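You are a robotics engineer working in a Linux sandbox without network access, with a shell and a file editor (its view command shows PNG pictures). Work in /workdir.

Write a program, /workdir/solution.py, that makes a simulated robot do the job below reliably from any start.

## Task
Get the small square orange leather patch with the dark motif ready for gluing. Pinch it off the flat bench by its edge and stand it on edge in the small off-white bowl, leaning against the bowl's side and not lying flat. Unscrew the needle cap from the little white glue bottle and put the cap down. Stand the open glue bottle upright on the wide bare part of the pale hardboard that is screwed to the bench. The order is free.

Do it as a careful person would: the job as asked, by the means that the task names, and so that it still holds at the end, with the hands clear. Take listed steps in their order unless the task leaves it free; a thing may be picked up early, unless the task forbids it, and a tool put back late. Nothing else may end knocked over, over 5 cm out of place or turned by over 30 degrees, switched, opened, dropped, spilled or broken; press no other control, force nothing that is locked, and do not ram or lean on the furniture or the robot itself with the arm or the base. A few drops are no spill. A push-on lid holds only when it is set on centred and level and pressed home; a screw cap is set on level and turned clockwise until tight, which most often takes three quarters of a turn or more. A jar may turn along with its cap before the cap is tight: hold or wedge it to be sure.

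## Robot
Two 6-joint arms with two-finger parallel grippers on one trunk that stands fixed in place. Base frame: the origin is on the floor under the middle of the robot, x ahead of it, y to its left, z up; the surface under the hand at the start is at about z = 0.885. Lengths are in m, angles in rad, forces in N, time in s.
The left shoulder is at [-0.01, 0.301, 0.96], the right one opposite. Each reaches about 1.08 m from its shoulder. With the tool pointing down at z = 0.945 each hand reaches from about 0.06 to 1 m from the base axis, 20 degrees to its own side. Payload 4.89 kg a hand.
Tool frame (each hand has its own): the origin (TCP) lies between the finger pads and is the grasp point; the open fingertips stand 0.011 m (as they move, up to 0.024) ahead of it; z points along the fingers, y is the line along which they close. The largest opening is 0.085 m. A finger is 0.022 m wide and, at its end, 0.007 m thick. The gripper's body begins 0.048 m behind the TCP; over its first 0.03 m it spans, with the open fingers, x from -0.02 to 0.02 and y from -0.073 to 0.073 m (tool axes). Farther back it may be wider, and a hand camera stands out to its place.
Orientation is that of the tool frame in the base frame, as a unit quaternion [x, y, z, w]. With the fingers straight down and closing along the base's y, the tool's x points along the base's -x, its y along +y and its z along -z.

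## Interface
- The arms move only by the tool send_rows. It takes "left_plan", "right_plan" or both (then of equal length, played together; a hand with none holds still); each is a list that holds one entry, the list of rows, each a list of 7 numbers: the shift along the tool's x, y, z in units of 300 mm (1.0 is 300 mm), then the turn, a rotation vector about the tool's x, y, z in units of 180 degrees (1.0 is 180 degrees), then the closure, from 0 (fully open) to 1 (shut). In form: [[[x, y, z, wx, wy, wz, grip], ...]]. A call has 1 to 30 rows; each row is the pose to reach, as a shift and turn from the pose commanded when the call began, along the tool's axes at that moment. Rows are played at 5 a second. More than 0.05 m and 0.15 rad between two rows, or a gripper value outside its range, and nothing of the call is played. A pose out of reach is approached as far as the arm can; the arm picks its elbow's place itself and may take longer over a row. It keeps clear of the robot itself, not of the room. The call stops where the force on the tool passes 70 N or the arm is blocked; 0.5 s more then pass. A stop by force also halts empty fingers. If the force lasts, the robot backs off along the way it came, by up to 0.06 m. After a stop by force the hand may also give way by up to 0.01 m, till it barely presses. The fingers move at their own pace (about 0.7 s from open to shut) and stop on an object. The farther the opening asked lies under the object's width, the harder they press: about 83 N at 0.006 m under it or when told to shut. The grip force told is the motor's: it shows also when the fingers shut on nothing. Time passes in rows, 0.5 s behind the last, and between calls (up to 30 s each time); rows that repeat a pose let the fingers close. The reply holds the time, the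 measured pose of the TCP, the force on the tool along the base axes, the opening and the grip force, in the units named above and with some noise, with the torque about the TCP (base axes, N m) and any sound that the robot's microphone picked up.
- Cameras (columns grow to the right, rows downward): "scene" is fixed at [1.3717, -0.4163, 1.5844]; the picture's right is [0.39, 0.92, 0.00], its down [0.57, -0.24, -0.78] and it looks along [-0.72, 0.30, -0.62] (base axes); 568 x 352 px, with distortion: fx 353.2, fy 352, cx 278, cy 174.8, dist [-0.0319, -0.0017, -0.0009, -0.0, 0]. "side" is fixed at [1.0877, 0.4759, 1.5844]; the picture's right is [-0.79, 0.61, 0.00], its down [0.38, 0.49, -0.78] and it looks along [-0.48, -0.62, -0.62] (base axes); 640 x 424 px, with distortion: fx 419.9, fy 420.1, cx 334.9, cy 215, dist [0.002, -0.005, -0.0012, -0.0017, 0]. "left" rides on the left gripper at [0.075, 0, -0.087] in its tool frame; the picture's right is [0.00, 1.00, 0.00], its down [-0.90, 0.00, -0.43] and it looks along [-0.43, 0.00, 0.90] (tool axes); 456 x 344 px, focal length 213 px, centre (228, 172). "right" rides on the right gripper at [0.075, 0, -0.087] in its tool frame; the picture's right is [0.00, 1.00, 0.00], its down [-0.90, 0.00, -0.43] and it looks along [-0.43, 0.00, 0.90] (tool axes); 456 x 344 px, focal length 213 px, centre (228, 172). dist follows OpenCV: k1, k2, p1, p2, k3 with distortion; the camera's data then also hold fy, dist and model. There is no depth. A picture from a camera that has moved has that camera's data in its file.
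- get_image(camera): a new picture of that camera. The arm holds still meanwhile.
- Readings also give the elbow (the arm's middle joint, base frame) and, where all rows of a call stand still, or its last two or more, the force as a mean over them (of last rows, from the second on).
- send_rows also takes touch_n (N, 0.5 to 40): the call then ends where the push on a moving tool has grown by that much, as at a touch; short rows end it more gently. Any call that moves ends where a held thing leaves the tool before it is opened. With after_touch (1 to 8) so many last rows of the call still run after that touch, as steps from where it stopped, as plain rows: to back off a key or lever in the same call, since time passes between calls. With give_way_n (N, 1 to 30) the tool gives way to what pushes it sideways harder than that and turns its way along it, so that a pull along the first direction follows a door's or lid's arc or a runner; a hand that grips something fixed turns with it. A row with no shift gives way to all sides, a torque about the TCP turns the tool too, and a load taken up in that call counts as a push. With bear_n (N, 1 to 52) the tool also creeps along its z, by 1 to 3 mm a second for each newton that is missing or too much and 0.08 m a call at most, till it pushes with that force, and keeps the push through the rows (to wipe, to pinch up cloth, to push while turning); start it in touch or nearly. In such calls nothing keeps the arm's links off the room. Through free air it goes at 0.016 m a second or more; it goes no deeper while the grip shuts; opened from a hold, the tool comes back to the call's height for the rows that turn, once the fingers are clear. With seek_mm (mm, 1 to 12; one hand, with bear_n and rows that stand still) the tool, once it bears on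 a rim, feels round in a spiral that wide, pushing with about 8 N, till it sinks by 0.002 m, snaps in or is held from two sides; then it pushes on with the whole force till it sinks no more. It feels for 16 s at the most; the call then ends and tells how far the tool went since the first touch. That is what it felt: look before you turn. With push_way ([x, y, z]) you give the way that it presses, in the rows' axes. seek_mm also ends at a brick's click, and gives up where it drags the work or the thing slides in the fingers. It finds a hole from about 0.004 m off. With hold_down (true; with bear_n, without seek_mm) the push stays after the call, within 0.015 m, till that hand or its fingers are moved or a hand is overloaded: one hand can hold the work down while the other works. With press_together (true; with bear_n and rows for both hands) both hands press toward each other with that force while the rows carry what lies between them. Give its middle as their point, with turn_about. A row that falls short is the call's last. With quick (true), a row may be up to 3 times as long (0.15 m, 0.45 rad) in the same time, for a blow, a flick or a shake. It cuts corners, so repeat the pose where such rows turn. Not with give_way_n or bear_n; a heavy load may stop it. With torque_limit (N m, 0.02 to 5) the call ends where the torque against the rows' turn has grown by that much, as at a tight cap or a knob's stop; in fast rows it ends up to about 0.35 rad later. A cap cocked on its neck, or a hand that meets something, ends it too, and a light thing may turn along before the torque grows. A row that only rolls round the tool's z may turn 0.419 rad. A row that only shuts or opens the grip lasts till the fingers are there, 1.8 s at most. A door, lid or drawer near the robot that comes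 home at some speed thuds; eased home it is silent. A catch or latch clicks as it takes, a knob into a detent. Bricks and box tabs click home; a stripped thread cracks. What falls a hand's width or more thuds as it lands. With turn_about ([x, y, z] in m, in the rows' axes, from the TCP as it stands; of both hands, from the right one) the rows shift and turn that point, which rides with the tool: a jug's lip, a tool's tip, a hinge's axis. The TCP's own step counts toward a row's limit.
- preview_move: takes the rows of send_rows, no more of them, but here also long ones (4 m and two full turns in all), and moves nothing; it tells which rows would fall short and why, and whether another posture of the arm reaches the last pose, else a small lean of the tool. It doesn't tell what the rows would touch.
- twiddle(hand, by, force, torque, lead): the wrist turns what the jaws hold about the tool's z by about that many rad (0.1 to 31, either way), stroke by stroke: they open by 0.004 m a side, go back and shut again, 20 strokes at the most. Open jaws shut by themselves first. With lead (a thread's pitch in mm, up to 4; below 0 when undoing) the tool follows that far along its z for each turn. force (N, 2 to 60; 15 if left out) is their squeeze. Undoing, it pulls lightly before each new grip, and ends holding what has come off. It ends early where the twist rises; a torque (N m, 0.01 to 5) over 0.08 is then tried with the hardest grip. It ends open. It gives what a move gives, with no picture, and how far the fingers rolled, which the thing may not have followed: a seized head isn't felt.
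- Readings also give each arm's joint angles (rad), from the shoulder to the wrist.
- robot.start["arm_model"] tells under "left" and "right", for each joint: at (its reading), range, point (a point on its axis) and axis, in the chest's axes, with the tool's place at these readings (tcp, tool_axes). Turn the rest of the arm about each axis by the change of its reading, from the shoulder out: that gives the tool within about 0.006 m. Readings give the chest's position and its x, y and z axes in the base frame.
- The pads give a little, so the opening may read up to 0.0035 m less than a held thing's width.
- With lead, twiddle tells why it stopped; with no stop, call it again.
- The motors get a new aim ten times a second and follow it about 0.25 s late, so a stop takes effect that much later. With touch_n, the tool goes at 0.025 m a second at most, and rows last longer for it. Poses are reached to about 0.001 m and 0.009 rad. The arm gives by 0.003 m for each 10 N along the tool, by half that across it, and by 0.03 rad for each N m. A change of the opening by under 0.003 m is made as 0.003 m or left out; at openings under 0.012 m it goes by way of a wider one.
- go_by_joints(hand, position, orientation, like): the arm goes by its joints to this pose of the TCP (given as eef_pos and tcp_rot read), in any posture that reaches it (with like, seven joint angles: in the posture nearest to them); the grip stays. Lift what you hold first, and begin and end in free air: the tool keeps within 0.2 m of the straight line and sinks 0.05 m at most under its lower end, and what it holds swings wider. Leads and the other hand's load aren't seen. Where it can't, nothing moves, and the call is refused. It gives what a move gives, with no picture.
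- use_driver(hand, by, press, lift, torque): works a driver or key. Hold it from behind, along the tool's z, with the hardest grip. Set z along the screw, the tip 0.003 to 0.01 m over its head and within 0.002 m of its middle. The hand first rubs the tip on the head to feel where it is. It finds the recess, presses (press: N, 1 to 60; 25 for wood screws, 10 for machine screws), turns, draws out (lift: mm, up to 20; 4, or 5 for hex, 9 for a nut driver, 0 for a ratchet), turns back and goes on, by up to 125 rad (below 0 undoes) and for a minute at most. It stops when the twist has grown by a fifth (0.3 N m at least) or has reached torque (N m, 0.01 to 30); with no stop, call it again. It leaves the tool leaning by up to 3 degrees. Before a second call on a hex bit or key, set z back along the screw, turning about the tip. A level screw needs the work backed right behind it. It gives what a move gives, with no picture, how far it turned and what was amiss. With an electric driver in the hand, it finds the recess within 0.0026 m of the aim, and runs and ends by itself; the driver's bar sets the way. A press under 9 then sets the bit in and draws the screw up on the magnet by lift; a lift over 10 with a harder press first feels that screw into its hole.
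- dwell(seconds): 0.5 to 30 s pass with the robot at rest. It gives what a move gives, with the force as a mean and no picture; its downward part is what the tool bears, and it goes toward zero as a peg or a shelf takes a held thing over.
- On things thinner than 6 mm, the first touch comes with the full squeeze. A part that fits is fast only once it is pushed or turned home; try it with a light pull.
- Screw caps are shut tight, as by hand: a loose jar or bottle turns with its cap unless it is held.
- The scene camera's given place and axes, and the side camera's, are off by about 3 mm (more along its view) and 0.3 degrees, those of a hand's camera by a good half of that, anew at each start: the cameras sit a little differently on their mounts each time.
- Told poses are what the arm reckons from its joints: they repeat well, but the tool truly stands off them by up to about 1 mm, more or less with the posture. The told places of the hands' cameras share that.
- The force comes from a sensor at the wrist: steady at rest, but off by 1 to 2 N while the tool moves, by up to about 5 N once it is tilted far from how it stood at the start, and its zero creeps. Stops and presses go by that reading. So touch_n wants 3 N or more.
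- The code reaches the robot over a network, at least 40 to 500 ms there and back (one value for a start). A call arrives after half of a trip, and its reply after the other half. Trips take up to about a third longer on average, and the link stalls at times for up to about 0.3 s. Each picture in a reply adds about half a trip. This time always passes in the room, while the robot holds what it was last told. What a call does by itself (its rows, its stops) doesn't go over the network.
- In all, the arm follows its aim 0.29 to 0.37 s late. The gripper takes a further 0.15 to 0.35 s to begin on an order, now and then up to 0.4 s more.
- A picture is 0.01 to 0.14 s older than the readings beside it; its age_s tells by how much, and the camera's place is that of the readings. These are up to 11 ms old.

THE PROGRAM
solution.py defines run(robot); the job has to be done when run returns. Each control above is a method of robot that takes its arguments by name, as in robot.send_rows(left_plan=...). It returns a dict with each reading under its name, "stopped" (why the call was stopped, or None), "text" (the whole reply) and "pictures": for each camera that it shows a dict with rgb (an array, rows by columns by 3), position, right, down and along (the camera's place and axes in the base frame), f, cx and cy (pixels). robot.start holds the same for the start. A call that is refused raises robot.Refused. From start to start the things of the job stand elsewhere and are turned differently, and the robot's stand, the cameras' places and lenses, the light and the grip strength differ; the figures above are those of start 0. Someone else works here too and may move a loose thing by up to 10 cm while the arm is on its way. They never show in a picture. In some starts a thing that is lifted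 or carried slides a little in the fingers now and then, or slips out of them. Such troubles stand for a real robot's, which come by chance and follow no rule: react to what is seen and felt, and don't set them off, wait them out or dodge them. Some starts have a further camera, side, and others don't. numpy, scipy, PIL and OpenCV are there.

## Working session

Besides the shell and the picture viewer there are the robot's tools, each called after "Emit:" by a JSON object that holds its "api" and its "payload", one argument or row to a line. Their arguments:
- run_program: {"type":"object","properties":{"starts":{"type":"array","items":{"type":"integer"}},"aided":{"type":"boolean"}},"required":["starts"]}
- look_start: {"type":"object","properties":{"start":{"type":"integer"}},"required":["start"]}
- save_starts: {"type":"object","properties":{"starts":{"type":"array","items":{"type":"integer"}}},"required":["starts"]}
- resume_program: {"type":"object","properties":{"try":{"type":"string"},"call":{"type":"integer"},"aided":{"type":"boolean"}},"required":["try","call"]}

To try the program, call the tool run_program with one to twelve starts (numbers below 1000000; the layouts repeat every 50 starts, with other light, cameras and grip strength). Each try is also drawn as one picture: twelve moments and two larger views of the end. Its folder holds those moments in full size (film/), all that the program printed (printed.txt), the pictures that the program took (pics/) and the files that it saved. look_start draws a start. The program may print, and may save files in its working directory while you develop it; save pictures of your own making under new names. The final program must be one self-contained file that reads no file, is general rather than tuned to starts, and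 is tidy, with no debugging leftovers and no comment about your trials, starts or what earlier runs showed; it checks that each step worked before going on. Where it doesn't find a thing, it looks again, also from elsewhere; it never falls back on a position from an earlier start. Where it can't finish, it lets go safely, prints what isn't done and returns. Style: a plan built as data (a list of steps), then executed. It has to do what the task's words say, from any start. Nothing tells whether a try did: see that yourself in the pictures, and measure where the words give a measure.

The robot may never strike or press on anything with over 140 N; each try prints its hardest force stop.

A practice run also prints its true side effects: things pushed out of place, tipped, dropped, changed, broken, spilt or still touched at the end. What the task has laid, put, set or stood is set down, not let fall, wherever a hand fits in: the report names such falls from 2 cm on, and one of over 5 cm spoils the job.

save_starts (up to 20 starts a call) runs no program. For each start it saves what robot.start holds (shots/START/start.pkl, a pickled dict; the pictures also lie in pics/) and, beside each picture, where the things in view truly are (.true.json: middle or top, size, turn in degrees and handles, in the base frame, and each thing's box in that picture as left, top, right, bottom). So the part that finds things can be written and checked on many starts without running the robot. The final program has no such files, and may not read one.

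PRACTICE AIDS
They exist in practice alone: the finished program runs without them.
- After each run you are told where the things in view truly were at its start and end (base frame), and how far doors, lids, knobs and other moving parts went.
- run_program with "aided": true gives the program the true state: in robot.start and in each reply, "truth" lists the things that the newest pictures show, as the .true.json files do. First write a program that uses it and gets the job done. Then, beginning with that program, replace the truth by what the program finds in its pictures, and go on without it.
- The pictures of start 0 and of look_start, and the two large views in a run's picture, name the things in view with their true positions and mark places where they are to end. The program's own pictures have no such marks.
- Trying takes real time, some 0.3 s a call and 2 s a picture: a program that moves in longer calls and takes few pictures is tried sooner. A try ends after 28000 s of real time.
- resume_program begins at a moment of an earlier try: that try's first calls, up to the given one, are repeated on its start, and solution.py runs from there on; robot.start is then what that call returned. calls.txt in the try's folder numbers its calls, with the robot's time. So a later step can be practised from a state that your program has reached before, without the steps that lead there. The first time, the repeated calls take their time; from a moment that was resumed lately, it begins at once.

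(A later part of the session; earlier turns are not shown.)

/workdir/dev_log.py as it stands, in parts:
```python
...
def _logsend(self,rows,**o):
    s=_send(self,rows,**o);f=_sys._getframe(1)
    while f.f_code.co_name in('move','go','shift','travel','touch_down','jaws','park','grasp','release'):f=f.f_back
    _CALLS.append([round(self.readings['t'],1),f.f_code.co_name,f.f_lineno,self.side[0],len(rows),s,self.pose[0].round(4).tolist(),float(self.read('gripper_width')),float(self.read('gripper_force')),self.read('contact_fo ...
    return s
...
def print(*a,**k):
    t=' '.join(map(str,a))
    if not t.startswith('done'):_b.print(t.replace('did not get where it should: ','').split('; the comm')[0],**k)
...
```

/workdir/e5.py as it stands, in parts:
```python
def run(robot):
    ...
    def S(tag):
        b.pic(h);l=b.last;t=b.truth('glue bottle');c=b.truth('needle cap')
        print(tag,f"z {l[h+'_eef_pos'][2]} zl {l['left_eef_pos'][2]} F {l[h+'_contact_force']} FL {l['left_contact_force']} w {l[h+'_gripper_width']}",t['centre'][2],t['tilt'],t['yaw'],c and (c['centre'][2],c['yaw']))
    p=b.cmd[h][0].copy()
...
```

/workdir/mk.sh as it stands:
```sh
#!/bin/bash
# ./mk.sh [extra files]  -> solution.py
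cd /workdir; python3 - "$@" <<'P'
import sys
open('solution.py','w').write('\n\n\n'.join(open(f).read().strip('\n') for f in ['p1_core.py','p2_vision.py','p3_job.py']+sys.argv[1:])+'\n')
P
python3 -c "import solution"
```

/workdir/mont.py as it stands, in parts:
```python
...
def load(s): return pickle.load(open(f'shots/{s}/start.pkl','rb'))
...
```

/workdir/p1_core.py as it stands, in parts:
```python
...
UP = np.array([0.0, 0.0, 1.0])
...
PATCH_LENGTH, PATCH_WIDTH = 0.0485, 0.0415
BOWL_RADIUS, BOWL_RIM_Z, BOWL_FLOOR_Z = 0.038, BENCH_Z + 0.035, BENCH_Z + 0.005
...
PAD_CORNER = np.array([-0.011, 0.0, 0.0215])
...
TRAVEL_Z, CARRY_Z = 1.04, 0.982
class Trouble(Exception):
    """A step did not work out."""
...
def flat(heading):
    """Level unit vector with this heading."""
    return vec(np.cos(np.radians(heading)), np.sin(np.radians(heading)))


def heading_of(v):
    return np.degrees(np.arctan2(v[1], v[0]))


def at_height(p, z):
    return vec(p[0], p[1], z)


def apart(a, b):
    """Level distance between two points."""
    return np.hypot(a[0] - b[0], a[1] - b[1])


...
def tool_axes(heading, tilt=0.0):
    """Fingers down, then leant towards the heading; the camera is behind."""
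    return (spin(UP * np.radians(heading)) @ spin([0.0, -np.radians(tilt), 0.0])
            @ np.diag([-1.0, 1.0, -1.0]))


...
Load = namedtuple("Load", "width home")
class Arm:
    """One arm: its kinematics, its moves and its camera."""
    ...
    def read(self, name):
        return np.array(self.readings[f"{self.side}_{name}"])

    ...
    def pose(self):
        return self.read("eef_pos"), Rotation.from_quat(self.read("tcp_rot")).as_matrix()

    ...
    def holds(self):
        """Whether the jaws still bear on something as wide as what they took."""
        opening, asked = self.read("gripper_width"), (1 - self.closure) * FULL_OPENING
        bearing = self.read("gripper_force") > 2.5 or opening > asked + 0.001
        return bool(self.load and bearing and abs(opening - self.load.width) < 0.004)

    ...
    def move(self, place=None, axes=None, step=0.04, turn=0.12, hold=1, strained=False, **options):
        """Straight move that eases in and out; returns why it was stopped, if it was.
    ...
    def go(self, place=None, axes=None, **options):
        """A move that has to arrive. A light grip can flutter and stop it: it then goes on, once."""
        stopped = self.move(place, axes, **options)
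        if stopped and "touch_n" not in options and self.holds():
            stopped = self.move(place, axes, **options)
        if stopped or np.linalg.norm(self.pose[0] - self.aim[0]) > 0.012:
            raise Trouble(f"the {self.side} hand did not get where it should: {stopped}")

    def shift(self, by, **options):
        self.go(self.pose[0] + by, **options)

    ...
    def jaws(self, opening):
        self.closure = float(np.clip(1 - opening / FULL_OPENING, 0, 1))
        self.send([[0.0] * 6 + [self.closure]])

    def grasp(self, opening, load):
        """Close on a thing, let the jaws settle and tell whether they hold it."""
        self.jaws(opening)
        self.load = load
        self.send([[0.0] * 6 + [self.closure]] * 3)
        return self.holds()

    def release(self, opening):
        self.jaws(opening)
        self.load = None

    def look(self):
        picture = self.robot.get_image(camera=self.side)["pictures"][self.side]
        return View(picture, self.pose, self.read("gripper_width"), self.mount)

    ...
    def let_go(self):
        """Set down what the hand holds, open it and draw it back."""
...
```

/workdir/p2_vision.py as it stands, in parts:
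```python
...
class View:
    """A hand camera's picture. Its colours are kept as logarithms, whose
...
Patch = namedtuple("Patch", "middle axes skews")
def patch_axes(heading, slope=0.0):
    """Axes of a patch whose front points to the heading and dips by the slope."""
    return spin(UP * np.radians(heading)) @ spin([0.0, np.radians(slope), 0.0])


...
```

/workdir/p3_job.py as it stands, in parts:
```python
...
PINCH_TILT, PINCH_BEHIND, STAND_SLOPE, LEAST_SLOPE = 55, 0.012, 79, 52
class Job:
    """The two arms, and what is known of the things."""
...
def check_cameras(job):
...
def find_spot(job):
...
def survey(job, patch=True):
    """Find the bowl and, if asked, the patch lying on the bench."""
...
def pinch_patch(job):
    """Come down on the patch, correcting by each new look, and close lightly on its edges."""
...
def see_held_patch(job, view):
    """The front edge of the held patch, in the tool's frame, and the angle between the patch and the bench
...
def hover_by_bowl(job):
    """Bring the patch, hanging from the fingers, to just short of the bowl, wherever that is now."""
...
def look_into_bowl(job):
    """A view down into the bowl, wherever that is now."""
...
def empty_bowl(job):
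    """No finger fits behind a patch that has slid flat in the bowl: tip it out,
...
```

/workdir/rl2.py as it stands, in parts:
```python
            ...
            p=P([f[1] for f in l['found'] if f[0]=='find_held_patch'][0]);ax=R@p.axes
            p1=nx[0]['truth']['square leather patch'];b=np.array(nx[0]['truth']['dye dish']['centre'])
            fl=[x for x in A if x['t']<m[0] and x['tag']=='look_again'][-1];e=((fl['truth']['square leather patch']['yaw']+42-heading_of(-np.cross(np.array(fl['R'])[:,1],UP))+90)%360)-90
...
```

```bash
cd /workdir && cat > dev_rel.py <<'E'
import json as _json, random as _rnd
_T={};_OUT=[]
def _look(self):
    r=self.robot.get_image(camera=self.side)
    for t in r.get('truth',[]):_T[t['name']]=t
    return View(r['pictures'][self.side],self.pose,self.read('gripper_width'),self.mount)
Arm.look=_look
def tp():return _T['square leather patch']
def tb():return at_height(_T['dye dish']['centre'],BOWL_RIM_Z)
def state(job):
    way=flat(job.lean_heading);d=np.array(tp()['centre'])-tb()
    return [round(d@way*1e3,1),round(d@np.cross(UP,way)*1e3,1),tp()['centre'][2],tp()['tilt'],tp()['yaw'],job.arm.pose[0].round(4).tolist(),job.arm.read('contact_force').tolist(),float(job.arm.read('gripper_width')),float(job.arm.read('gripper_force')),tb()[:2].tolist()]
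def regrip(job,deep):
    arm,way=job.arm,flat(job.lean_heading);t=tp()['tilt'];c=np.array(tp()['centre'])
    pa=patch_axes(job.lean_heading,t);axes=tool_axes(job.lean_heading+180,t-PINCH_TILT)
    place=c-pa[:,0]*PINCH_BEHIND-pa[:,2]*(.001+deep)-axes@PAD_CORNER
    arm.jaws(.05);arm.go(place-axes[:,2]*.03,axes,step=.02,hold=0);arm.go(place,step=.008)
    if not arm.grasp(PATCH_WIDTH-.001,Load(PATCH_WIDTH,job.home)):raise Trouble('regrip')
    job.held=Patch((axes.T@(c-place))*(1,0,1),axes.T@pa,job.held.skews)
    arm.shift(way*.006+UP*.006,step=.004)
def variant(rng):
    return dict(lean=rng.choice([7,10,13,16]),wall=rng.choice(['gap','press','back']),floor=rng.choice(['touch','seat','up','down']),open=rng.choice([.0436,.047,.06]))
def trial(job,v,fresh):
    arm,way=job.arm,flat(job.lean_heading)
    view=arm.look();foot,slope=see_held_patch(job,view);bowl=tb()
    axes=tool_axes(job.lean_heading+180,90-v['lean']-slope)
    P=lambda back,z:at_height(bowl,z)-way*back-axes@foot
    hover=BOWL_FLOOR_Z+.003
    if fresh:arm.go(P(.010,BOWL_RIM_Z+.01),axes,step=.015,turn=.1,hold=0)
    arm.go(P(.012,hover),axes,step=.008,hold=0)
    back=min(.0193,.0255-.030*np.tan(np.radians(v['lean'])))+(-.0015 if v['wall']=='gap' else .003)
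    arm.go(P(back,hover),step=.002)
    if v['wall']=='back':back-=.0015;arm.go(P(back,hover),step=.002,strained=True)
    v['touched']=bool(arm.move(P(back,hover-.008),step=.0006,hold=0,strained=True,touch_n=7 if v['floor']=='seat' else 2.5))
    if v['floor'] in('up','down'):arm.move(arm.pose[0]+UP*(.001 if v['floor']=='up' else -.001))
    arm.look();v['before']=state(job)
    arm.release(v['open']);arm.look();v['opened']=state(job)
    if v['open']<.045:arm.jaws(.048)
    arm.shift(-axes[:,2]*.04,step=.008,hold=0);arm.look();v['after']=state(job)
    v.update(fresh=fresh,side=arm.side,heading=job.lean_heading,yaw=_T['dye dish']['yaw'],skews=list(job.held.skews),t=arm.readings['t']);_OUT.append(v)
    _json.dump(_OUT,open('rel.json','w'))
def run(robot):
    job=Job(robot);rng=_rnd.Random(str(robot.start['left_eef_pos'])+SEED);check_cameras(job);find_spot(job)
    standing=False;n=0;errs=[]
    def cycle(job):
        nonlocal standing,n
        was,standing=standing,False
        if was and n<REGRIPS:
            n+=1;v=variant(rng);v['deep']=rng.choice([.0005,.003]);regrip(job,v['deep']);trial(job,v,False)
        else:
            n=0
            if was:
                regrip(job,.0005);job.arm.go(at_height(job.arm.pose[0],CARRY_Z),step=.012);job.arm.let_go();job.bowl_filled=False
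            empty_bowl(job);survey(job);pinch_patch(job);job.home=job.arm.load.home;arm=job.arm
            arm.go(at_height(arm.pose[0],CARRY_Z),tool_axes(heading_of(job.patch.axes[:,0])+180),step=.012,turn=.1)
            hover_by_bowl(job);job.failed_leans.append((arm,job.lean_heading));trial(job,variant(rng),True)
        standing=tp()['tilt']>68;job.bowl_filled=True;job.bowl=tb()
    fails=0
    while job.left.readings['t']<LIMIT and fails<6:
        try:cycle(job);fails=0
        except Trouble as e:
            errs.append(str(e)[:50]);fails+=1
            for a in job.arms:
                with suppress(Trouble):a.let_go()
            with suppress(Trouble):
                look_into_bowl(job);job.bowl_filled=apart(tp()['centre'],tb())<.03
    _json.dump(errs,open('errs.json','w'));print(len(_OUT),len(errs))
SEED,LIMIT,REGRIPS='a',1500,2
E
./mk.sh dev_rel.py; python3 - <<'E'
import glob,json
for s in range(40):
    T={}
    for f in glob.glob(f'/workdir/shots/{s}/pics/*.true.json'):
        j=json.load(open(f))
        for t in (j if isinstance(j,list) else j['things']):T[t['name']]=t
    b=T.get('dye dish',{}).get('centre')
    if b and b[1]>-.3:print(s,b[:2],end='; ')
E
```

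```text
1 [0.513, -0.044]; 2 [0.452, -0.217]; 4 [0.394, -0.032]; 5 [0.456, -0.138]; 6 [0.47, -0.086]; 9 [0.492, -0.055]; 11 [0.488, -0.234]; 13 [0.34, -0.198]; 14 [0.277, -0.161]; 16 [0.359, -0.275]; 20 [0.478, -0.154]; 24 [0.283, -0.156]; 25 [0.44, -0.155]; 29 [0.293, -0.246]; 30 [0.428, -0.071]; 33 [0.441, -0.127]; 34 [0.441, -0.111]; 35 [0.43, -0.072]; 38 [0.349, -0.218]; 39 [0.302, -0.015]; 
```

```bash
cd /workdir && ls && cat mk.sh && wc -l p1_core.py p2_vision.py p3_job.py dev_rel.py dev_log.py && cat p1_core.py
```

```text
b1.py
b2.py
dev_job0.py
dev_log.py
dev_peek.py
dev_rel.py
ds.py
e1.py
e10.py
e11.py
e12.py
e2.py
e3.py
e4.py
e5.py
e6.py
e7.py
e8.py
e9.py
ev.py
geo.py
h1.py
k1.py
k2.py
k3.py
lib.py
m.py
meas.py
mk.sh
mont.py
mt.py
mv.py
off.py
p1_core.py
p2_vision.py
p3_job.py
pics
r1.py
rep.py
rl.py
rl2.py
runs
shots
solution.py
start0
t.py
tab.py
v
#!/bin/bash
# ./mk.sh [extra files]  -> solution.py
cd /workdir; python3 - "$@" <<'P'
import sys
open('solution.py','w').write('\n\n\n'.join(open(f).read().strip('\n') for f in ['p1_core.py','p2_vision.py','p3_job.py']+sys.argv[1:])+'\n')
P
python3 -c "import solution"
  290 p1_core.py
  395 p2_vision.py
  544 p3_job.py
   68 dev_rel.py
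   39 dev_log.py
 1336 total
"""Gets the leather patch and the glue bottle ready for gluing.

The left hand stands the bottle on the hardboard and holds it there while the
right hand unscrews the cap and sets it down. Then one hand pinches the patch
by its edges and leans it against the side of the bowl. Everything is found
with the hand cameras. Lengths are in m and angles in degrees.
"""
from collections import namedtuple
from contextlib import suppress

import cv2
import numpy as np
from scipy import ndimage, optimize
from scipy.spatial.transform import Rotation

UP = np.array([0.0, 0.0, 1.0])

# The surfaces and the things on them.
BENCH_Z, BOARD_Z, MAT_Z = 0.885, 0.888, 0.890
PATCH_LENGTH, PATCH_WIDTH = 0.0485, 0.0415
BOWL_RADIUS, BOWL_RIM_Z, BOWL_FLOOR_Z = 0.038, BENCH_Z + 0.035, BENCH_Z + 0.005
RIM_RADIUS = 0.0367
RIM_CONTACT = 0.0253  # from the bowl's middle to a patch whose sides rest on the rim
BOTTLE_WIDTH, CAP_WIDTH, CAP_FOOT = 0.030, 0.0185, 0.058

# The hand, in its own frame.
FULL_OPENING = 0.085
PAD_CORNER = np.array([-0.011, 0.0, 0.0215])
CAMERA_PLACE = np.array([0.075, 0.0, -0.087])
CAMERA_PITCH = 25.4
HAND_BALLS = np.array([  # x, y, z, radius
    [0.0, 0.0, -0.075, 0.030], [0.0, 0.0, -0.125, 0.040], [0.0, 0.0, -0.180, 0.040],
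    [0.0, 0.050, -0.065, 0.022], [0.0, -0.050, -0.065, 0.022],
    [0.0, 0.040, -0.030, 0.020], [0.0, -0.040, -0.030, 0.020],
    [0.0, 0.030, -0.005, 0.014], [0.0, -0.030, -0.005, 0.014],
    [0.004, 0.028, 0.013, 0.010], [0.004, -0.028, 0.013, 0.010],
    [0.081, 0.0, -0.099, 0.022], [-0.044, 0.0, -0.103, 0.026]])
LINK_RADIUS = 0.055
SHOULDER_REACH = 0.19  # the shoulder swings round at the height of the bench's top
TRAVEL_Z, CARRY_Z = 1.04, 0.982


class Trouble(Exception):
    """A step did not work out."""


# ---------------------------------------------------------------- geometry

def vec(x, y, z=0.0):
    return np.array([x, y, z], float)


def flat(heading):
    """Level unit vector with this heading."""
    return vec(np.cos(np.radians(heading)), np.sin(np.radians(heading)))


def heading_of(v):
    return np.degrees(np.arctan2(v[1], v[0]))


def at_height(p, z):
    return vec(p[0], p[1], z)


def apart(a, b):
    """Level distance between two points."""
    return np.hypot(a[0] - b[0], a[1] - b[1])


def spin(rotvec):
    return cv2.Rodrigues(np.asarray(rotvec, float))[0]


def turn_between(a, b):
    """Rotation vector, in the axes a, that leads to the axes b."""
    return Rotation.from_matrix(a.T @ b).as_rotvec()


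def tool_axes(heading, tilt=0.0):
    """Fingers down, then leant towards the heading; the camera is behind."""
    return (spin(UP * np.radians(heading)) @ spin([0.0, -np.radians(tilt), 0.0])
            @ np.diag([-1.0, 1.0, -1.0]))


def viewpoint(point, heading, tilt, distance, above=10.0):
    """Tool pose whose camera sees the point so many degrees above its middle."""
    axes = tool_axes(heading, tilt)
    ray = tool_axes(heading, tilt + CAMERA_PITCH - above)[:, 2]
    return point - distance * ray - axes @ CAMERA_PLACE, axes


# ---------------------------------------------------------------- the arms

# What a hand holds: its width, and the pose to take it back to if it can't be set down anywhere.
Load = namedtuple("Load", "width home")


class Arm:
    """One arm: its kinematics, its moves and its camera."""

    JOINTS = [0, 1, 3, 4, 5, 6]

    def __init__(self, robot, side, readings):
        self.robot, self.side, self.readings = robot, side, readings
        model = robot.start["arm_model"][side]
        chest = np.array(readings["chest position"])
        self.rest = np.array(model["at"])
        self.limits = np.array(model["range"])[self.JOINTS]
        self.points = np.array(model["point"]) + chest
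        self.pivots = np.array(model["axis"])
        self.rest_tcp = np.array(model["tcp"]) + chest
        self.rest_axes = Rotation.from_matrix(np.array(model["tool_axes"]).T).as_matrix()
        self.base = self.points[0]
        self.bench_edge = 0.17
        self.mount = np.zeros(3)
        self.closure = 0.0
        self.aim = self.pose
        self.load = None

    def read(self, name):
        return np.array(self.readings[f"{self.side}_{name}"])

    @property
    def pose(self):
        return self.read("eef_pos"), Rotation.from_quat(self.read("tcp_rot")).as_matrix()

    def bearing(self, point):
        return heading_of(point - self.base)

    def holds(self):
        """Whether the jaws still bear on something as wide as what they took."""
        opening, asked = self.read("gripper_width"), (1 - self.closure) * FULL_OPENING
        bearing = self.read("gripper_force") > 2.5 or opening > asked + 0.001
        return bool(self.load and bearing and abs(opening - self.load.width) < 0.004)

    def forward(self, angles):
        """Tool pose, and a point and the direction of each joint's axis."""
        turn, shift, points, pivots = np.eye(3), np.zeros(3), [], []
        for j in self.JOINTS:
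            points.append(turn @ self.points[j] + shift)
            pivots.append(turn @ self.pivots[j])
            step = spin(self.pivots[j] * (angles[j] - self.rest[j]))
            shift = shift + turn @ (self.points[j] - step @ self.points[j])
            turn = turn @ step
        return turn @ self.rest_tcp + shift, turn @ self.rest_axes, np.array(points), np.array(pivots)

    def solve(self, place, axes):
        """Joint angles for a pose in the usual posture, or None if out of reach."""
        angles = self.rest.copy()
        angles[0] += self.pivots[0, 2] * np.radians(self.bearing(place) - self.bearing(self.rest_tcp))
        for _ in range(50):
            tcp, now, points, pivots = self.forward(angles)
            off = np.r_[place - tcp, 0.3 * now @ turn_between(now, axes)]
            if np.linalg.norm(off) < 2e-4:
                break
            jac = np.vstack([np.cross(pivots, tcp - points).T, 0.3 * pivots.T])
            step = np.linalg.solve(jac.T @ jac + 1e-4 * np.eye(6), jac.T @ off)
            angles[self.JOINTS] += step / max(1.0, 2.5 * np.abs(step).max())
            angles[3] = max(angles[3], 0.1)
            angles[5] = np.clip(angles[5], 0.2, np.pi - 0.2)
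        else:
            return None
        angles[6] = (angles[6] + np.pi) % (2 * np.pi) - np.pi
        used = angles[self.JOINTS]
        inside = np.all(used > self.limits[:, 0] + 0.06) and np.all(used < self.limits[:, 1] - 0.06)
        shoulder = self.base[0] + SHOULDER_REACH * np.sin(min(-angles[0], np.pi / 2))
        return angles if inside and 0.3 < angles[3] < 2.6 and shoulder < self.bench_edge else None

    def room(self, place, axes, obstacles=()):
        """Least gap that a pose leaves to the bench, the trunk and upright
        cylinders (middle, radius, top); negative if the pose is out of reach."""
        angles = self.solve(place, axes)
        if angles is None:
            return -1.0
        joints = self.forward(angles)[2]
        links = np.vstack([np.linspace(joints[k], joints[k + 1], 4) for k in (2, 3, 4)])
        balls = np.vstack([place + HAND_BALLS[:, :3] @ axes.T, links])
        radii = np.r_[HAND_BALLS[:, 3], np.full(len(links), LINK_RADIUS)]
        gaps = [links[:, 2].min() - LINK_RADIUS - MAT_Z]
        trunk = [(self.base, 0.11, 1.1), (self.base * vec(1, -1, 1), 0.27, 1.5), (vec(-0.1, 0), 0.04, 2.0)]
        for middle, radius, top in [*trunk, *obstacles]:
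            beside = np.maximum(np.hypot(*(balls - middle)[:, :2].T) - radius, 0)
            gaps.append(np.min(np.hypot(beside, np.maximum(balls[:, 2] - top, 0)) - radii))
        return min(gaps)

    def send(self, rows, **options):
        try:
            reply = self.robot.send_rows(**{f"{self.side}_plan": [rows]}, **options)
        except self.robot.Refused as refusal:
            raise Trouble(f"a move was refused: {refusal}") from refusal
        self.readings.update(reply)
        return reply["stopped"]

    def move(self, place=None, axes=None, step=0.04, turn=0.12, hold=1, strained=False, **options):
        """Straight move that eases in and out; returns why it was stopped, if it was.
        A strained arm gives way, so its rows start from the last aim, not the reading."""
        start, start_axes = self.aim if strained else self.pose
        place = start if place is None else place
        axes = start_axes if axes is None else axes
        swing = turn_between(start_axes, axes)
        count = int(max(np.linalg.norm(place - start) / step, np.linalg.norm(swing) / turn)) + 1
        pace = np.ones(count) if count < 3 else np.r_[0.3, 0.7, np.ones(count - 1), 0.6, 0.25]
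        shares = np.r_[np.cumsum(pace) / pace.sum(), np.ones(hold)]
        poses = [(start + s * (place - start), start_axes @ spin(s * swing)) for s in shares]
        for first in range(0, len(poses), 24):
            part = poses[first:first + 24]
            rows = [np.r_[start_axes.T @ (p - start) / 0.3, turn_between(start_axes, a) / np.pi,
                          self.closure].tolist() for p, a in part]
            stopped = self.send(rows, **options)
            if stopped:
                self.aim = self.pose
                return stopped
            self.aim = start, start_axes = part[-1]
        return None

    def go(self, place=None, axes=None, **options):
        """A move that has to arrive. A light grip can flutter and stop it: it then goes on, once."""
        stopped = self.move(place, axes, **options)
        if stopped and "touch_n" not in options and self.holds():
            stopped = self.move(place, axes, **options)
        if stopped or np.linalg.norm(self.pose[0] - self.aim[0]) > 0.012:
            raise Trouble(f"the {self.side} hand did not get where it should: {stopped}")

    def shift(self, by, **options):
        self.go(self.pose[0] + by, **options)

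    def travel(self, place, axes, height=TRAVEL_Z):
        """Go to a pose by way of a safe height, rolling the way the wrist allows."""
        goal = self.solve(place, axes)
        if goal is None:
            raise Trouble(f"a pose is out of the {self.side} arm's reach")
        here = self.pose[0]
        if here[2] < height - 0.005:
            self.go(at_height(here, height))
        over = at_height(place, max(place[2], height))
        now = self.read("joint angles")
        if abs(goal[6] - now[6]) > 1.5:
            self.go((self.pose[0] + over) / 2, self.forward((goal + now) / 2)[1], hold=0)
        self.go(over, axes)
        if over[2] > place[2]:
            self.go(place, axes)

    def touch_down(self, z, spare, force=3.0):
        """Lower until something bears the hand, expected with the TCP at height z."""
        here = self.pose[0]
        if here[2] > z + spare + 0.002:
            if self.move(at_height(here, z + spare), step=0.005, hold=0, touch_n=force + 3):
                return True
        return bool(self.move(at_height(here, z - spare), step=0.0012, hold=0, touch_n=force))

    def jaws(self, opening):
        self.closure = float(np.clip(1 - opening / FULL_OPENING, 0, 1))
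        self.send([[0.0] * 6 + [self.closure]])

    def grasp(self, opening, load):
        """Close on a thing, let the jaws settle and tell whether they hold it."""
        self.jaws(opening)
        self.load = load
        self.send([[0.0] * 6 + [self.closure]] * 3)
        return self.holds()

    def release(self, opening):
        self.jaws(opening)
        self.load = None

    def look(self):
        picture = self.robot.get_image(camera=self.side)["pictures"][self.side]
        return View(picture, self.pose, self.read("gripper_width"), self.mount)

    def park(self):
        place = self.base + vec(0.34, 0.04 * np.sign(self.base[1]), 0.24)
        if np.linalg.norm(self.pose[0] - place) > 0.02:
            self.travel(place, tool_axes(0))

    def let_go(self):
        """Set down what the hand holds, open it and draw it back."""
        if self.holds() and self.load.home:
            place, axes = self.load.home
            with suppress(Trouble):
                if apart(self.pose[0], place) > 0.01:
                    self.travel(place + UP * 0.03, axes, CARRY_Z)
                self.go(at_height(place, min(self.pose[0][2], place[2] + 0.01)), axes, step=0.01)
        if self.holds():
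            self.move(at_height(self.pose[0], BENCH_Z + 0.01), step=0.002, hold=0, touch_n=3)
        if self.load:
            self.release(self.load.width + 0.012)
        place, axes = self.pose
        if place[2] < TRAVEL_Z - 0.005:
            self.move(place - axes[:, 2] * 0.06, step=0.01)
```

```bash
cd /workdir && cat p3_job.py
```

```text
# ---------------------------------------------------------------- the workplace

# Places are taken from the mat's corner, once that is found.
SPOTS = [vec(0.10, -0.075), vec(0.125, -0.075), vec(0.10, -0.10), vec(0.15, -0.075)]
CAP_BESIDE = vec(0.08, 0.0)
BOTTLE_AREAS = [vec(0.36, 0.38), vec(0.17, 0.42), vec(0.17, 0.12), vec(0.12, -0.08)]
LEVER_PUNCH = vec(0.19, -0.37)
BARE_ROUTE = [vec(0.30, 0.425), vec(0.17, 0.425), vec(0.04, 0.425), vec(0.04, 0.21), vec(0.04, 0.0)]
STRIP_MIDDLE, BENCH_EDGE = -0.17, -0.316

LOOKOUTS = [("right", 0.35, -0.33), ("left", 0.35, 0.15), ("right", 0.35, -0.08), ("right", 0.45, -0.45),
            ("left", 0.35, 0.40), ("right", 0.55, -0.20), ("left", 0.55, 0.15)]
HOLD_HEADING = -58
PINCH_TILT, PINCH_BEHIND, STAND_SLOPE, LEAST_SLOPE = 55, 0.012, 79, 52


class Job:
    """The two arms, and what is known of the things."""

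    def __init__(self, robot):
        readings = dict(robot.start)
        self.left, self.right = Arm(robot, "left", readings), Arm(robot, "right", readings)
        self.arms = (self.right, self.left)
        self.arm = self.right
        self.corner = self.spot = self.bottle = self.bowl = self.patch = self.held = None
        self.capped, self.bowl_filled, self.lean_heading = True, False, None
        self.failed_pinches, self.failed_leans = [], []

    @property
    def bottle_parts(self):
        return CAPPED if self.capped else UNCAPPED

    def use(self, arm):
        """Work with this arm, with the other one out of its way."""
        (self.left if arm is self.right else self.right).park()
        self.arm = arm
        return arm

    def on_surface(self, point):
        x, y, _ = point - self.corner
        return at_height(point, BENCH_Z if x < -0.012 or y < -0.2 else MAT_Z if min(x, y) > 0 else BOARD_Z)

    def in_front(self, points):
        """Whether places lie on the bare strip of the bench or on the near part of the boards."""
        x, y, _ = np.moveaxis(points - self.corner, -1, 0)
        return x < np.where((y > -0.19) & (y < 0.63), 0.14, -0.02)

    def obstacles(self, bowl=True):
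        things = [(self.corner + LEVER_PUNCH, 0.08, 1.45), (self.spot + CAP_BESIDE / 2, 0.07, 0.99)]
        return things + [(self.bowl, BOWL_RADIUS, BOWL_RIM_Z)] * bowl

    def lookouts(self):
        """Views of the bench from above, from one place after another."""
        for side, x, y in LOOKOUTS:
            arm = self.use(getattr(self, side))
            arm.travel(vec(x, y, 1.28), tool_axes(0))
            yield arm.look()


def check_cameras(job):
    for arm in job.arms:
        job.use(arm).jaws(0.05)
        for outward in (0.2, 0.05, 0.32):
            arm.travel(vec(0.36, outward * np.sign(arm.base[1]), TRAVEL_Z), tool_axes(0, -25))
            mount = measure_mount(arm.look())
            if mount is not None:
                arm.mount = arm.mount + mount
                break


def find_spot(job):
    job.corner = next((corner for corner in map(find_mat_corner, job.lookouts()) if corner is not None), None)
    if job.corner is None:
        raise Trouble("the cutting mat beside the hardboard is not in view")
    for arm in job.arms:
        arm.bench_edge = job.corner[0] + BENCH_EDGE
    spots = [at_height(job.corner + offset, BOARD_Z) for offset in SPOTS]
    job.use(job.right).travel(*viewpoint(spots[0] + CAP_BESIDE / 2, 0, 0, 0.3, above=12), 1.1)
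    view = job.right.look()
    job.spot = next((spot for spot in spots
                     if is_bare(view, spot, 0.04) and is_bare(view, spot + CAP_BESIDE, 0.025)), None)
    if job.spot is None:
        raise Trouble("no bare place shows on the hardboard")


def spot_is_known(job):
    return job.spot is not None


# ---------------------------------------------------------------- the bottle

def locate_bottle(job):
    arm = job.use(job.left)
    last_seen = [] if job.bottle is None else [job.bottle]
    for area in last_seen + [job.corner + offset for offset in BOTTLE_AREAS]:
        views = []
        for turn in (27, -18):
            arm.travel(*viewpoint(at_height(area, 0.93), arm.bearing(area) + turn, 30, 0.33))
            views.append(arm.look())
        job.bottle = find_bottle(views, job.on_surface(area), 0.18, job.bottle_parts)
        if job.bottle is not None:
            return
    raise Trouble("the bottle is not seen standing anywhere")


def grip_bottle(job, grasp, axes, opening):
    """Bring the left hand to the bottle, making sure on the way that it is still there."""
    arm = job.use(job.left)
    arm.jaws(0.046)
    arm.travel(grasp - axes[:, 2] * 0.1, axes)
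    for back, options in ((0.06, {}), (0.035, {"step": 0.008}), (0.0, {"step": 0.005, "touch_n": 6})):
        arm.go(grasp - axes[:, 2] * back, axes, **options)
        seen = find_bottle([arm.look()], job.bottle, 0.02, job.bottle_parts)
        if seen is None or apart(seen, job.bottle) > 0.016 or abs((seen - job.bottle) @ axes[:, 1]) > 0.005:
            raise Trouble("the bottle is no longer where it was seen")
    if not arm.grasp(opening, Load(BOTTLE_WIDTH, None)):
        raise Trouble("the left hand did not get hold of the bottle")


def pick_bottle(job):
    axes = tool_axes(job.left.bearing(job.bottle) - 5, 45)
    grip_bottle(job, job.bottle + UP * 0.038 - axes[:, 2] * 0.012, axes, 0.0265)


def stand_bottle(job):
    """Carry the bottle low over the bare parts of the mat, watching it in the hand, and set it down."""
    arm = job.left
    place, axes = arm.pose
    foot = axes.T @ (job.bottle - place)
    route = [job.corner + offset for offset in BARE_ROUTE] + [job.spot]
    route = route[np.argmin([apart(point, job.bottle) for point in route]):]
    stages = [(job.bottle + vec(-0.01, 0.005), axes, 0.01)]
    stages += [(point, tool_axes(max(arm.bearing(point) - 5, HOLD_HEADING), 45), 0.03) for point in route]
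    for point, axes, step in stages:
        try:
            arm.go(at_height(point, MAT_Z + 0.022) - axes @ foot, axes, step=step)
        finally:
            expected = arm.pose[0] + arm.pose[1] @ foot
            job.bottle = job.on_surface(expected)
        seen = find_held_bottle(arm.look(), expected)
        if not arm.holds() or seen is None or expected[2] - seen[2] > 0.01:
            raise Trouble("the bottle has slipped in the hand")
    if not arm.touch_down((job.spot - axes @ foot)[2], 0.012):
        raise Trouble("the bottle did not meet the hardboard")
    release_bottle(job)


def release_bottle(job):
    job.left.release(0.046)
    job.left.shift(-job.left.pose[1][:, 2] * 0.07, step=0.01)


def views_of_spot(job):
    arm = job.use(job.right)
    for heading in (-58, 32, -148):
        arm.travel(job.spot + UP * 0.16, tool_axes(heading), 1.045)
        yield arm.look()


def bottle_is_on_board(job):
    """Look down on the spot, which also tells whether the bottle is open."""
    for view in views_of_spot(job):
        foot = find_bottle([view], job.spot, 0.04, (BODY,))
        if foot is not None:
            job.bottle, job.capped = foot, not mouth_is_open(view, foot)
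            return apart(foot, job.spot) < 0.03
    return False


def measure_bottle(job):
    foot = find_bottle(list(views_of_spot(job)), job.spot, 0.04, (BODY,))
    if foot is None:
        raise Trouble("the bottle does not stand on the hardboard")
    job.bottle = foot


def hold_bottle(job):
    """Grip the bottle low down, which leaves room for the other hand above."""
    grasp = job.bottle - flat(HOLD_HEADING) * 0.019 + UP * 0.0285
    grip_bottle(job, grasp, tool_axes(HOLD_HEADING, 50), 0.026)


def unscrew_cap(job):
    """Turn the cap stroke by stroke, until a light pull no longer lifts the other hand."""
    left, right = job.left, job.right
    back, forth = tool_axes(HOLD_HEADING - 40), tool_axes(HOLD_HEADING + 40)
    right.jaws(0.028)
    right.travel(job.bottle + UP * 0.135, back, 1.1)
    right.go(job.bottle + UP * 0.083, step=0.005, touch_n=6)
    for stroke in range(1, 17):
        if stroke == 9:
            left.jaws(0.024)
        if not (right.grasp(0.013, Load(CAP_WIDTH, None)) and left.holds()):
            raise Trouble("the hands do not hold the cap and the bottle")
        grip = job.bottle + UP * (0.083 + 0.0006 * min(stroke, 6))
        right.move(grip, forth, turn=0.14, strained=True, torque_limit=2)
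        level = left.pose[0][2]
        right.move(grip + UP * 0.005, strained=True, hold=3)
        if left.pose[0][2] - level < 0.001 and not right.move(grip + UP * 0.016, step=0.004, touch_n=5):
            if not right.holds():
                raise Trouble("the cap slipped out of the hand")
            return
        right.move(grip, strained=True)
        right.release(0.028)
        right.move(grip, back, turn=0.14, strained=True)
    raise Trouble("the cap does not come off")


def put_cap_down(job):
    arm = job.right
    arm.go(at_height(job.spot + CAP_BESIDE, arm.pose[0][2]), tool_axes(HOLD_HEADING), step=0.02)
    if not (arm.touch_down(BOARD_Z + 0.083 - CAP_FOOT, 0.008) and arm.holds()):
        raise Trouble("the cap was not set on the hardboard")
    arm.release(0.03)
    arm.shift(UP * 0.14, step=0.015)


def bottle_is_open(job):
    return bottle_is_on_board(job) and not job.capped


# ---------------------------------------------------------------- the patch

def survey(job, patch=True):
    """Find the bowl and, if asked, the patch lying on the bench."""
    job.bowl = job.patch = None
    for view in job.lookouts():
        middle = vec(view.eye[0] + 0.15, view.eye[1], BENCH_Z)
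        if job.bowl is None:
            job.bowl = find_bowl(view, middle, 0.3)
        if patch and job.patch is None:
            job.patch = find_flat_patch(view, middle, 0.3, job.in_front)
        if job.bowl is not None and (job.patch or not patch):
            return
    raise Trouble(f"the {'bowl' if job.bowl is None else 'patch'} is not seen on the bench")


def pinch_pose(patch, heading):
    """The hand comes from behind the patch, camera up, so that the lower corners of its pads reach the bench."""
    axes = tool_axes(heading + 180, -PINCH_TILT)
    return patch.middle - UP * 0.001 - flat(heading) * PINCH_BEHIND - axes @ PAD_CORNER, axes


def over_bowl_pose(bowl, heading):
    """From here the camera sees the whole bowl past the fingers, which are tilted as for leaning the patch."""
    return at_height(bowl, 1.0) - flat(heading) * 0.025, tool_axes(heading + 180, STAND_SLOPE - PINCH_TILT)


def repeats(failures, arm, heading):
    """How often this arm has already failed in about this direction."""
    return sum(used is arm and flat(way) @ flat(heading) > 0.85 for used, way in failures)


def lean_headings(job, arm):
    """The ways that the patch can face when this arm leans it in the bowl, the easiest first."""
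    options = []
    for heading in range(0, 360, 20):
        over, axes = over_bowl_pose(job.bowl, heading)
        places = [at_height(job.bowl, 0.94), at_height(job.bowl, 1.0), at_height(over, 0.94), over]
        room = min(arm.room(place, axes, job.obstacles(bowl=False)) for place in places)
        if room > 0.01:
            roll = arm.solve(over, axes)[6]
            cost = abs(roll - arm.read("joint angles")[6]) + abs(roll) - 30 * min(room, 0.06)
            options.append((cost + repeats(job.failed_leans, arm, heading), heading))
    return [heading for _, heading in sorted(options)]


def best_pinch(job, arms, patch, failures=()):
    """The arm and the way to come at the patch that leave most room, or None."""
    options = []
    for arm in arms:
        for heading in heading_of(patch.axes[:, 0]) + np.array([0, 180]):
            place, axes = pinch_pose(patch, heading)
            poses = [(place, axes), (place + UP * 0.1, axes), (at_height(place, CARRY_Z), tool_axes(heading + 180))]
            room, failed = min(arm.room(*pose, job.obstacles()) for pose in poses), repeats(failures, arm, heading)
            if room > 0.003 and failed < 3:
                options.append((min(room, 0.025) - 0.002 * abs(arm.solve(place, axes)[6]) - 0.01 * failed,
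                                arm, heading))
    return max(options, key=lambda option: option[0])[1:] if options else None


def drag_patch(job, arms):
    """Slide the patch with a fingertip to a place where there is room to pinch it."""
    start = job.patch.middle
    goals = [start + flat(way) * length for length in (0.06, 0.12) for way in range(0, 360, 30)]
    goals = [goal for goal in goals if abs(goal[0] - job.corner[0] - STRIP_MIDDLE) < 0.12
             and min(apart(p, job.bowl) for p in np.linspace(start, goal, 9)[1:]) > min(apart(start, job.bowl), 0.08)]
    for twist, goal in [(twist, goal) for twist in (0, 50, -50) for goal in goals]:
        turn = spin(UP * np.radians(twist))
        if not best_pinch(job, arms, Patch(goal, turn @ job.patch.axes, None)):
            continue
        for arm in job.arms:
            axes, lift = tool_axes(arm.bearing(start)), UP * (fingertip(0) + 0.001)
            if min(arm.room(start + lift, axes), arm.room(goal + lift, turn @ axes)) > 0:
                job.use(arm).jaws(0.0)
                arm.travel(start + lift + UP * 0.04, axes)
                if not arm.touch_down((start + lift)[2], 0.005):
                    raise Trouble("the fingertip did not meet the patch")
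                arm.go(at_height(goal, arm.pose[0][2] - 0.001), turn @ axes, step=0.005, turn=0.06)
                arm.shift(UP * 0.06, step=0.01)
                return
    raise Trouble("there is no room to pinch the patch")


def pinch_patch(job):
    """Come down on the patch, correcting by each new look, and close lightly on its edges."""
    if apart(job.patch.middle, job.bowl) < BOWL_RADIUS:
        raise Trouble("the patch lies in the bowl")
    arms = [arm for arm in job.arms if lean_headings(job, arm)]
    if not best_pinch(job, arms, job.patch, job.failed_pinches):
        drag_patch(job, arms)
        job.failed_pinches.clear()
        survey(job)
    choice = best_pinch(job, arms, job.patch, job.failed_pinches)
    if not choice:
        raise Trouble("there is no room to pinch the patch")
    job.failed_pinches.append(choice)
    arm, heading = choice
    job.use(arm).jaws(0.05)

    def look_again(leeway):
        seen = find_flat_patch(arm.look(), job.on_surface(job.patch.middle), 0.03, job.in_front)
        if not seen or apart(seen.middle, job.patch.middle) > leeway or abs(seen.axes[:, 0] @ flat(heading)) < 0.98:
            raise Trouble("the patch is no longer where it was seen")
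        if seen.axes[:, 0] @ flat(heading) < 0:
            seen = Patch(seen.middle, seen.axes * (-1, -1, 1), seen.skews[::-1])
        job.patch = seen
        return heading_of(seen.axes[:, 0])

    place, axes = pinch_pose(job.patch, heading)
    arm.travel(place + UP * 0.05, axes)
    for height, leeway in ((0.012, 0.015), (0.006, 0.004)):
        heading = look_again(leeway)
        place, axes = pinch_pose(job.patch, heading)
        arm.go(place + UP * height, axes, step=0.012)
    if not arm.touch_down(place[2], 0.006, force=4):
        raise Trouble("the fingers did not meet the bench")
    arm.move(arm.pose[0] - UP * 0.001)
    look_again(0.0025)
    if not arm.grasp(PATCH_WIDTH - 0.001, Load(PATCH_WIDTH, (place, axes))):
        raise Trouble("the fingers did not catch the patch's edges")
    middle = arm.pose[1].T @ (job.patch.middle - arm.pose[0])
    job.held = Patch(middle * (1, 0, 1), axes.T @ patch_axes(heading), job.patch.skews)
    arm.shift(UP * 0.018, step=0.006)
    see_held_patch(job, arm.look())
    job.failed_pinches.clear()


def see_held_patch(job, view):
    """The front edge of the held patch, in the tool's frame, and the angle between the patch and the bench
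    when the fingers point down."""
    patch = find_held_patch(view, job.held)
    if not (patch and job.arm.holds()):
        raise Trouble("the patch is not between the fingers")
    slope = np.degrees(np.arctan2(patch.axes[2, 0], patch.axes[0, 0]))
    foot = patch.middle + patch.axes[:, 0] * PATCH_LENGTH / 2
    if abs(slope - PINCH_TILT) > 15 or np.linalg.norm(foot - PAD_CORNER) < 0.031:
        raise Trouble("the patch has slid too far between the fingers")
    return foot, slope


def hover_by_bowl(job):
    """Bring the patch, hanging from the fingers, to just short of the bowl, wherever that is now."""
    arm, misses = job.arm, 0
    for _ in range(8):
        headings = lean_headings(job, arm)
        if not headings:
            raise Trouble(f"the bowl is out of the {arm.side} arm's reach")
        job.lean_heading = headings[0]
        place, axes = over_bowl_pose(job.bowl, job.lean_heading)
        place = place + flat(job.lean_heading) * (0.0, 0.11, -0.11)[misses % 3]
        seen = None
        if arm.room(place, axes, job.obstacles(bowl=False)) > 0:
            arm.travel(place, axes, CARRY_Z)
            view = arm.look()
            see_held_patch(job, view)
            seen = find_bowl(view, place, 0.15)
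        if seen is None:
            misses += 1
            continue
        arrived = misses % 3 == 0 and apart(seen, job.bowl) < 0.015
        job.bowl, misses = seen, 0
        if arrived:
            return
    raise Trouble("the bowl is no longer where it was seen")


def lower_into_bowl(job):
    """Lower the patch, almost upright, to just over the bowl's floor; False if the bowl has gone."""
    arm, way = job.arm, flat(job.lean_heading)
    foot, slope = see_held_patch(job, arm.look())
    axes = tool_axes(job.lean_heading + 180, STAND_SLOPE - slope)
    for back, z, step in ((0.010, BOWL_RIM_Z + 0.01, 0.015), (0.013, BOWL_FLOOR_Z + 0.003, 0.008)):
        arm.go(at_height(job.bowl, z) - way * back - axes @ foot, axes, step=step, turn=0.1)
        view = arm.look()
        if np.linalg.norm(see_held_patch(job, view)[0] - foot) > 0.003 or not bowl_is_at(view, job.bowl):
            return False
    return True


def carry_patch(job):
    arm = job.arm
    upright = tool_axes(heading_of(job.patch.axes[:, 0]) + 180)
    arm.go(at_height(arm.pose[0], CARRY_Z), upright, step=0.012, turn=0.1)
    try:
        for _ in range(3):
            hover_by_bowl(job)
            if lower_into_bowl(job):
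                return
    finally:
        job.failed_leans.append((arm, job.lean_heading))
    raise Trouble("the patch does not get into the bowl")


def lean_patch(job):
    """Bring the patch up against the bowl's side, stand it on the floor and let go."""
    arm, way = job.arm, flat(job.lean_heading)
    place, axes = arm.aim
    arm.go(place - way * 0.009, step=0.002)
    arm.go(place - way * 0.008, step=0.002)
    arm.move(place - way * 0.008 - UP * 0.008, step=0.0006, hold=0, touch_n=2.5)
    arm.release(0.047)
    arm.shift(-axes[:, 2] * 0.045, step=0.006)


def look_into_bowl(job):
    """A view down into the bowl, wherever that is now."""
    for _ in range(3):
        if job.bowl is None:
            survey(job, patch=False)
        for arm in sorted(job.arms, key=lambda arm: arm is not job.arm):
            headings = lean_headings(job, arm)
            if headings:
                heading = job.lean_heading if job.lean_heading in headings else headings[0]
                place, axes = over_bowl_pose(job.bowl, heading)
                job.use(arm).travel(place, axes, place[2])
                view = arm.look()
                job.bowl = find_bowl(view, job.bowl, 0.03)
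                if job.bowl is not None:
                    return view
                break
    raise Trouble("the inside of the bowl can't be seen")


def patch_leans(job):
    view = look_into_bowl(job)
    job.bowl_filled = leather_in_bowl(view, job.bowl)
    leaning = find_leaning_patch(view, job.bowl) if job.bowl_filled else None
    return leaning is not None and leaning[1] > LEAST_SLOPE


def empty_bowl(job):
    """No finger fits behind a patch that has slid flat in the bowl: tip it out,
    low over the bare bench, and put the bowl back where it stood."""
    if not job.bowl_filled:
        return
    grasp, options = at_height(job.bowl, BOWL_RIM_Z - 0.003), []
    for arm in job.arms:
        for heading in range(0, 360, 15):
            x, y, _ = job.bowl + flat(heading) * 0.1 - job.corner
            if abs(x - STRIP_MIDDLE) < 0.1 and -0.25 < y < 0.55:
                room = min(arm.room(grasp + flat(heading) * ahead + UP * up, tool_axes(heading, tilt),
                                    job.obstacles(bowl=False))
                           for ahead, up, tilt in ((0, 0, 45), (0, 0.1, 45), (0.03, 0.02, 0),
                                                   (0.06, 0.02, -40), (0.06, 0.02, -72)))
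                if room > 0:
                    options.append((min(room, 0.03) - 0.1 * abs(x - STRIP_MIDDLE), arm, heading))
    if not options:
        raise Trouble("there is no room to tip the patch out of the bowl")
    _, arm, heading = max(options, key=lambda option: option[0])
    axes = tool_axes(heading, 45)
    grasp = grasp + axes[:, 2] * 0.002
    job.use(arm).jaws(FULL_OPENING)
    arm.travel(grasp - axes[:, 2] * 0.07, axes)
    seen = find_bowl(arm.look(), job.bowl, 0.02)
    if seen is None or abs((seen - job.bowl) @ axes[:, 1]) > 0.003:
        raise Trouble("the bowl is no longer where it was seen")
    arm.go(grasp, step=0.005, touch_n=6)
    if not arm.grasp(0.069, Load(2 * BOWL_RADIUS, (grasp, axes))):
        raise Trouble("the hand did not get hold of the bowl")
    ahead = grasp + flat(heading) * 0.06
    arm.go(grasp + UP * 0.02, step=0.006)
    arm.go(ahead + UP * 0.02, step=0.01)
    arm.go(ahead + UP * 0.018, tool_axes(heading, -72), turn=0.1, hold=5)
    arm.go(ahead + UP * 0.035, step=0.01)
    arm.go(grasp + UP * 0.035, axes, turn=0.1)
    arm.move(grasp - UP * 0.001, step=0.003, touch_n=20)
    arm.release(FULL_OPENING)
    job.bowl_filled = False
    arm.shift(-axes[:, 2] * 0.07, step=0.01)


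# ---------------------------------------------------------------- the plan

# A goal's steps are run, from the first one again after a mishap, until its check passes.
Goal = namedtuple("Goal", "wording needs steps check tries")

BENCH = Goal("find the bare part of the hardboard", None,
             [check_cameras, find_spot], spot_is_known, 2)
BOTTLE = Goal("stand the glue bottle on the hardboard", BENCH,
              [locate_bottle, pick_bottle, stand_bottle], bottle_is_on_board, 4)
CAP = Goal("unscrew the cap and put it down", BOTTLE,
           [measure_bottle, hold_bottle, unscrew_cap, put_cap_down, release_bottle], bottle_is_open, 3)
PATCH = Goal("lean the patch in the bowl", BENCH,
             [empty_bowl, survey, pinch_patch, carry_patch, lean_patch], patch_leans, 8)
PLAN = [BENCH, BOTTLE, CAP, PATCH]


def attempt(job, action):
    """What the action returns; after a mishap the hands let go and the answer is False."""
    try:
        return action(job)
    except (Trouble, ValueError) as trouble:
        print(f"{action.__name__}: {trouble}")
    for arm in job.arms:
        try:
            arm.let_go()
        except Trouble as trouble:
            print(f"letting go: {trouble}")
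    return False


def reach(job, goal):
    for _ in range(goal.tries):
        all(attempt(job, step) is not False for step in goal.steps)
        if attempt(job, goal.check):
            return True
    return False


def park_arms(job):
    for arm in job.arms:
        arm.park()


def run(robot):
    job, done = Job(robot), {}
    for review in (False, True):
        for goal in PLAN:
            ready = goal.needs is None or done[goal.needs.wording]
            done[goal.wording] = ready and (review and attempt(job, goal.check) or reach(job, goal))
    attempt(job, park_arms)
    for wording, finished in done.items():
        print(f"{'done' if finished else 'NOT DONE'}: {wording}")
```

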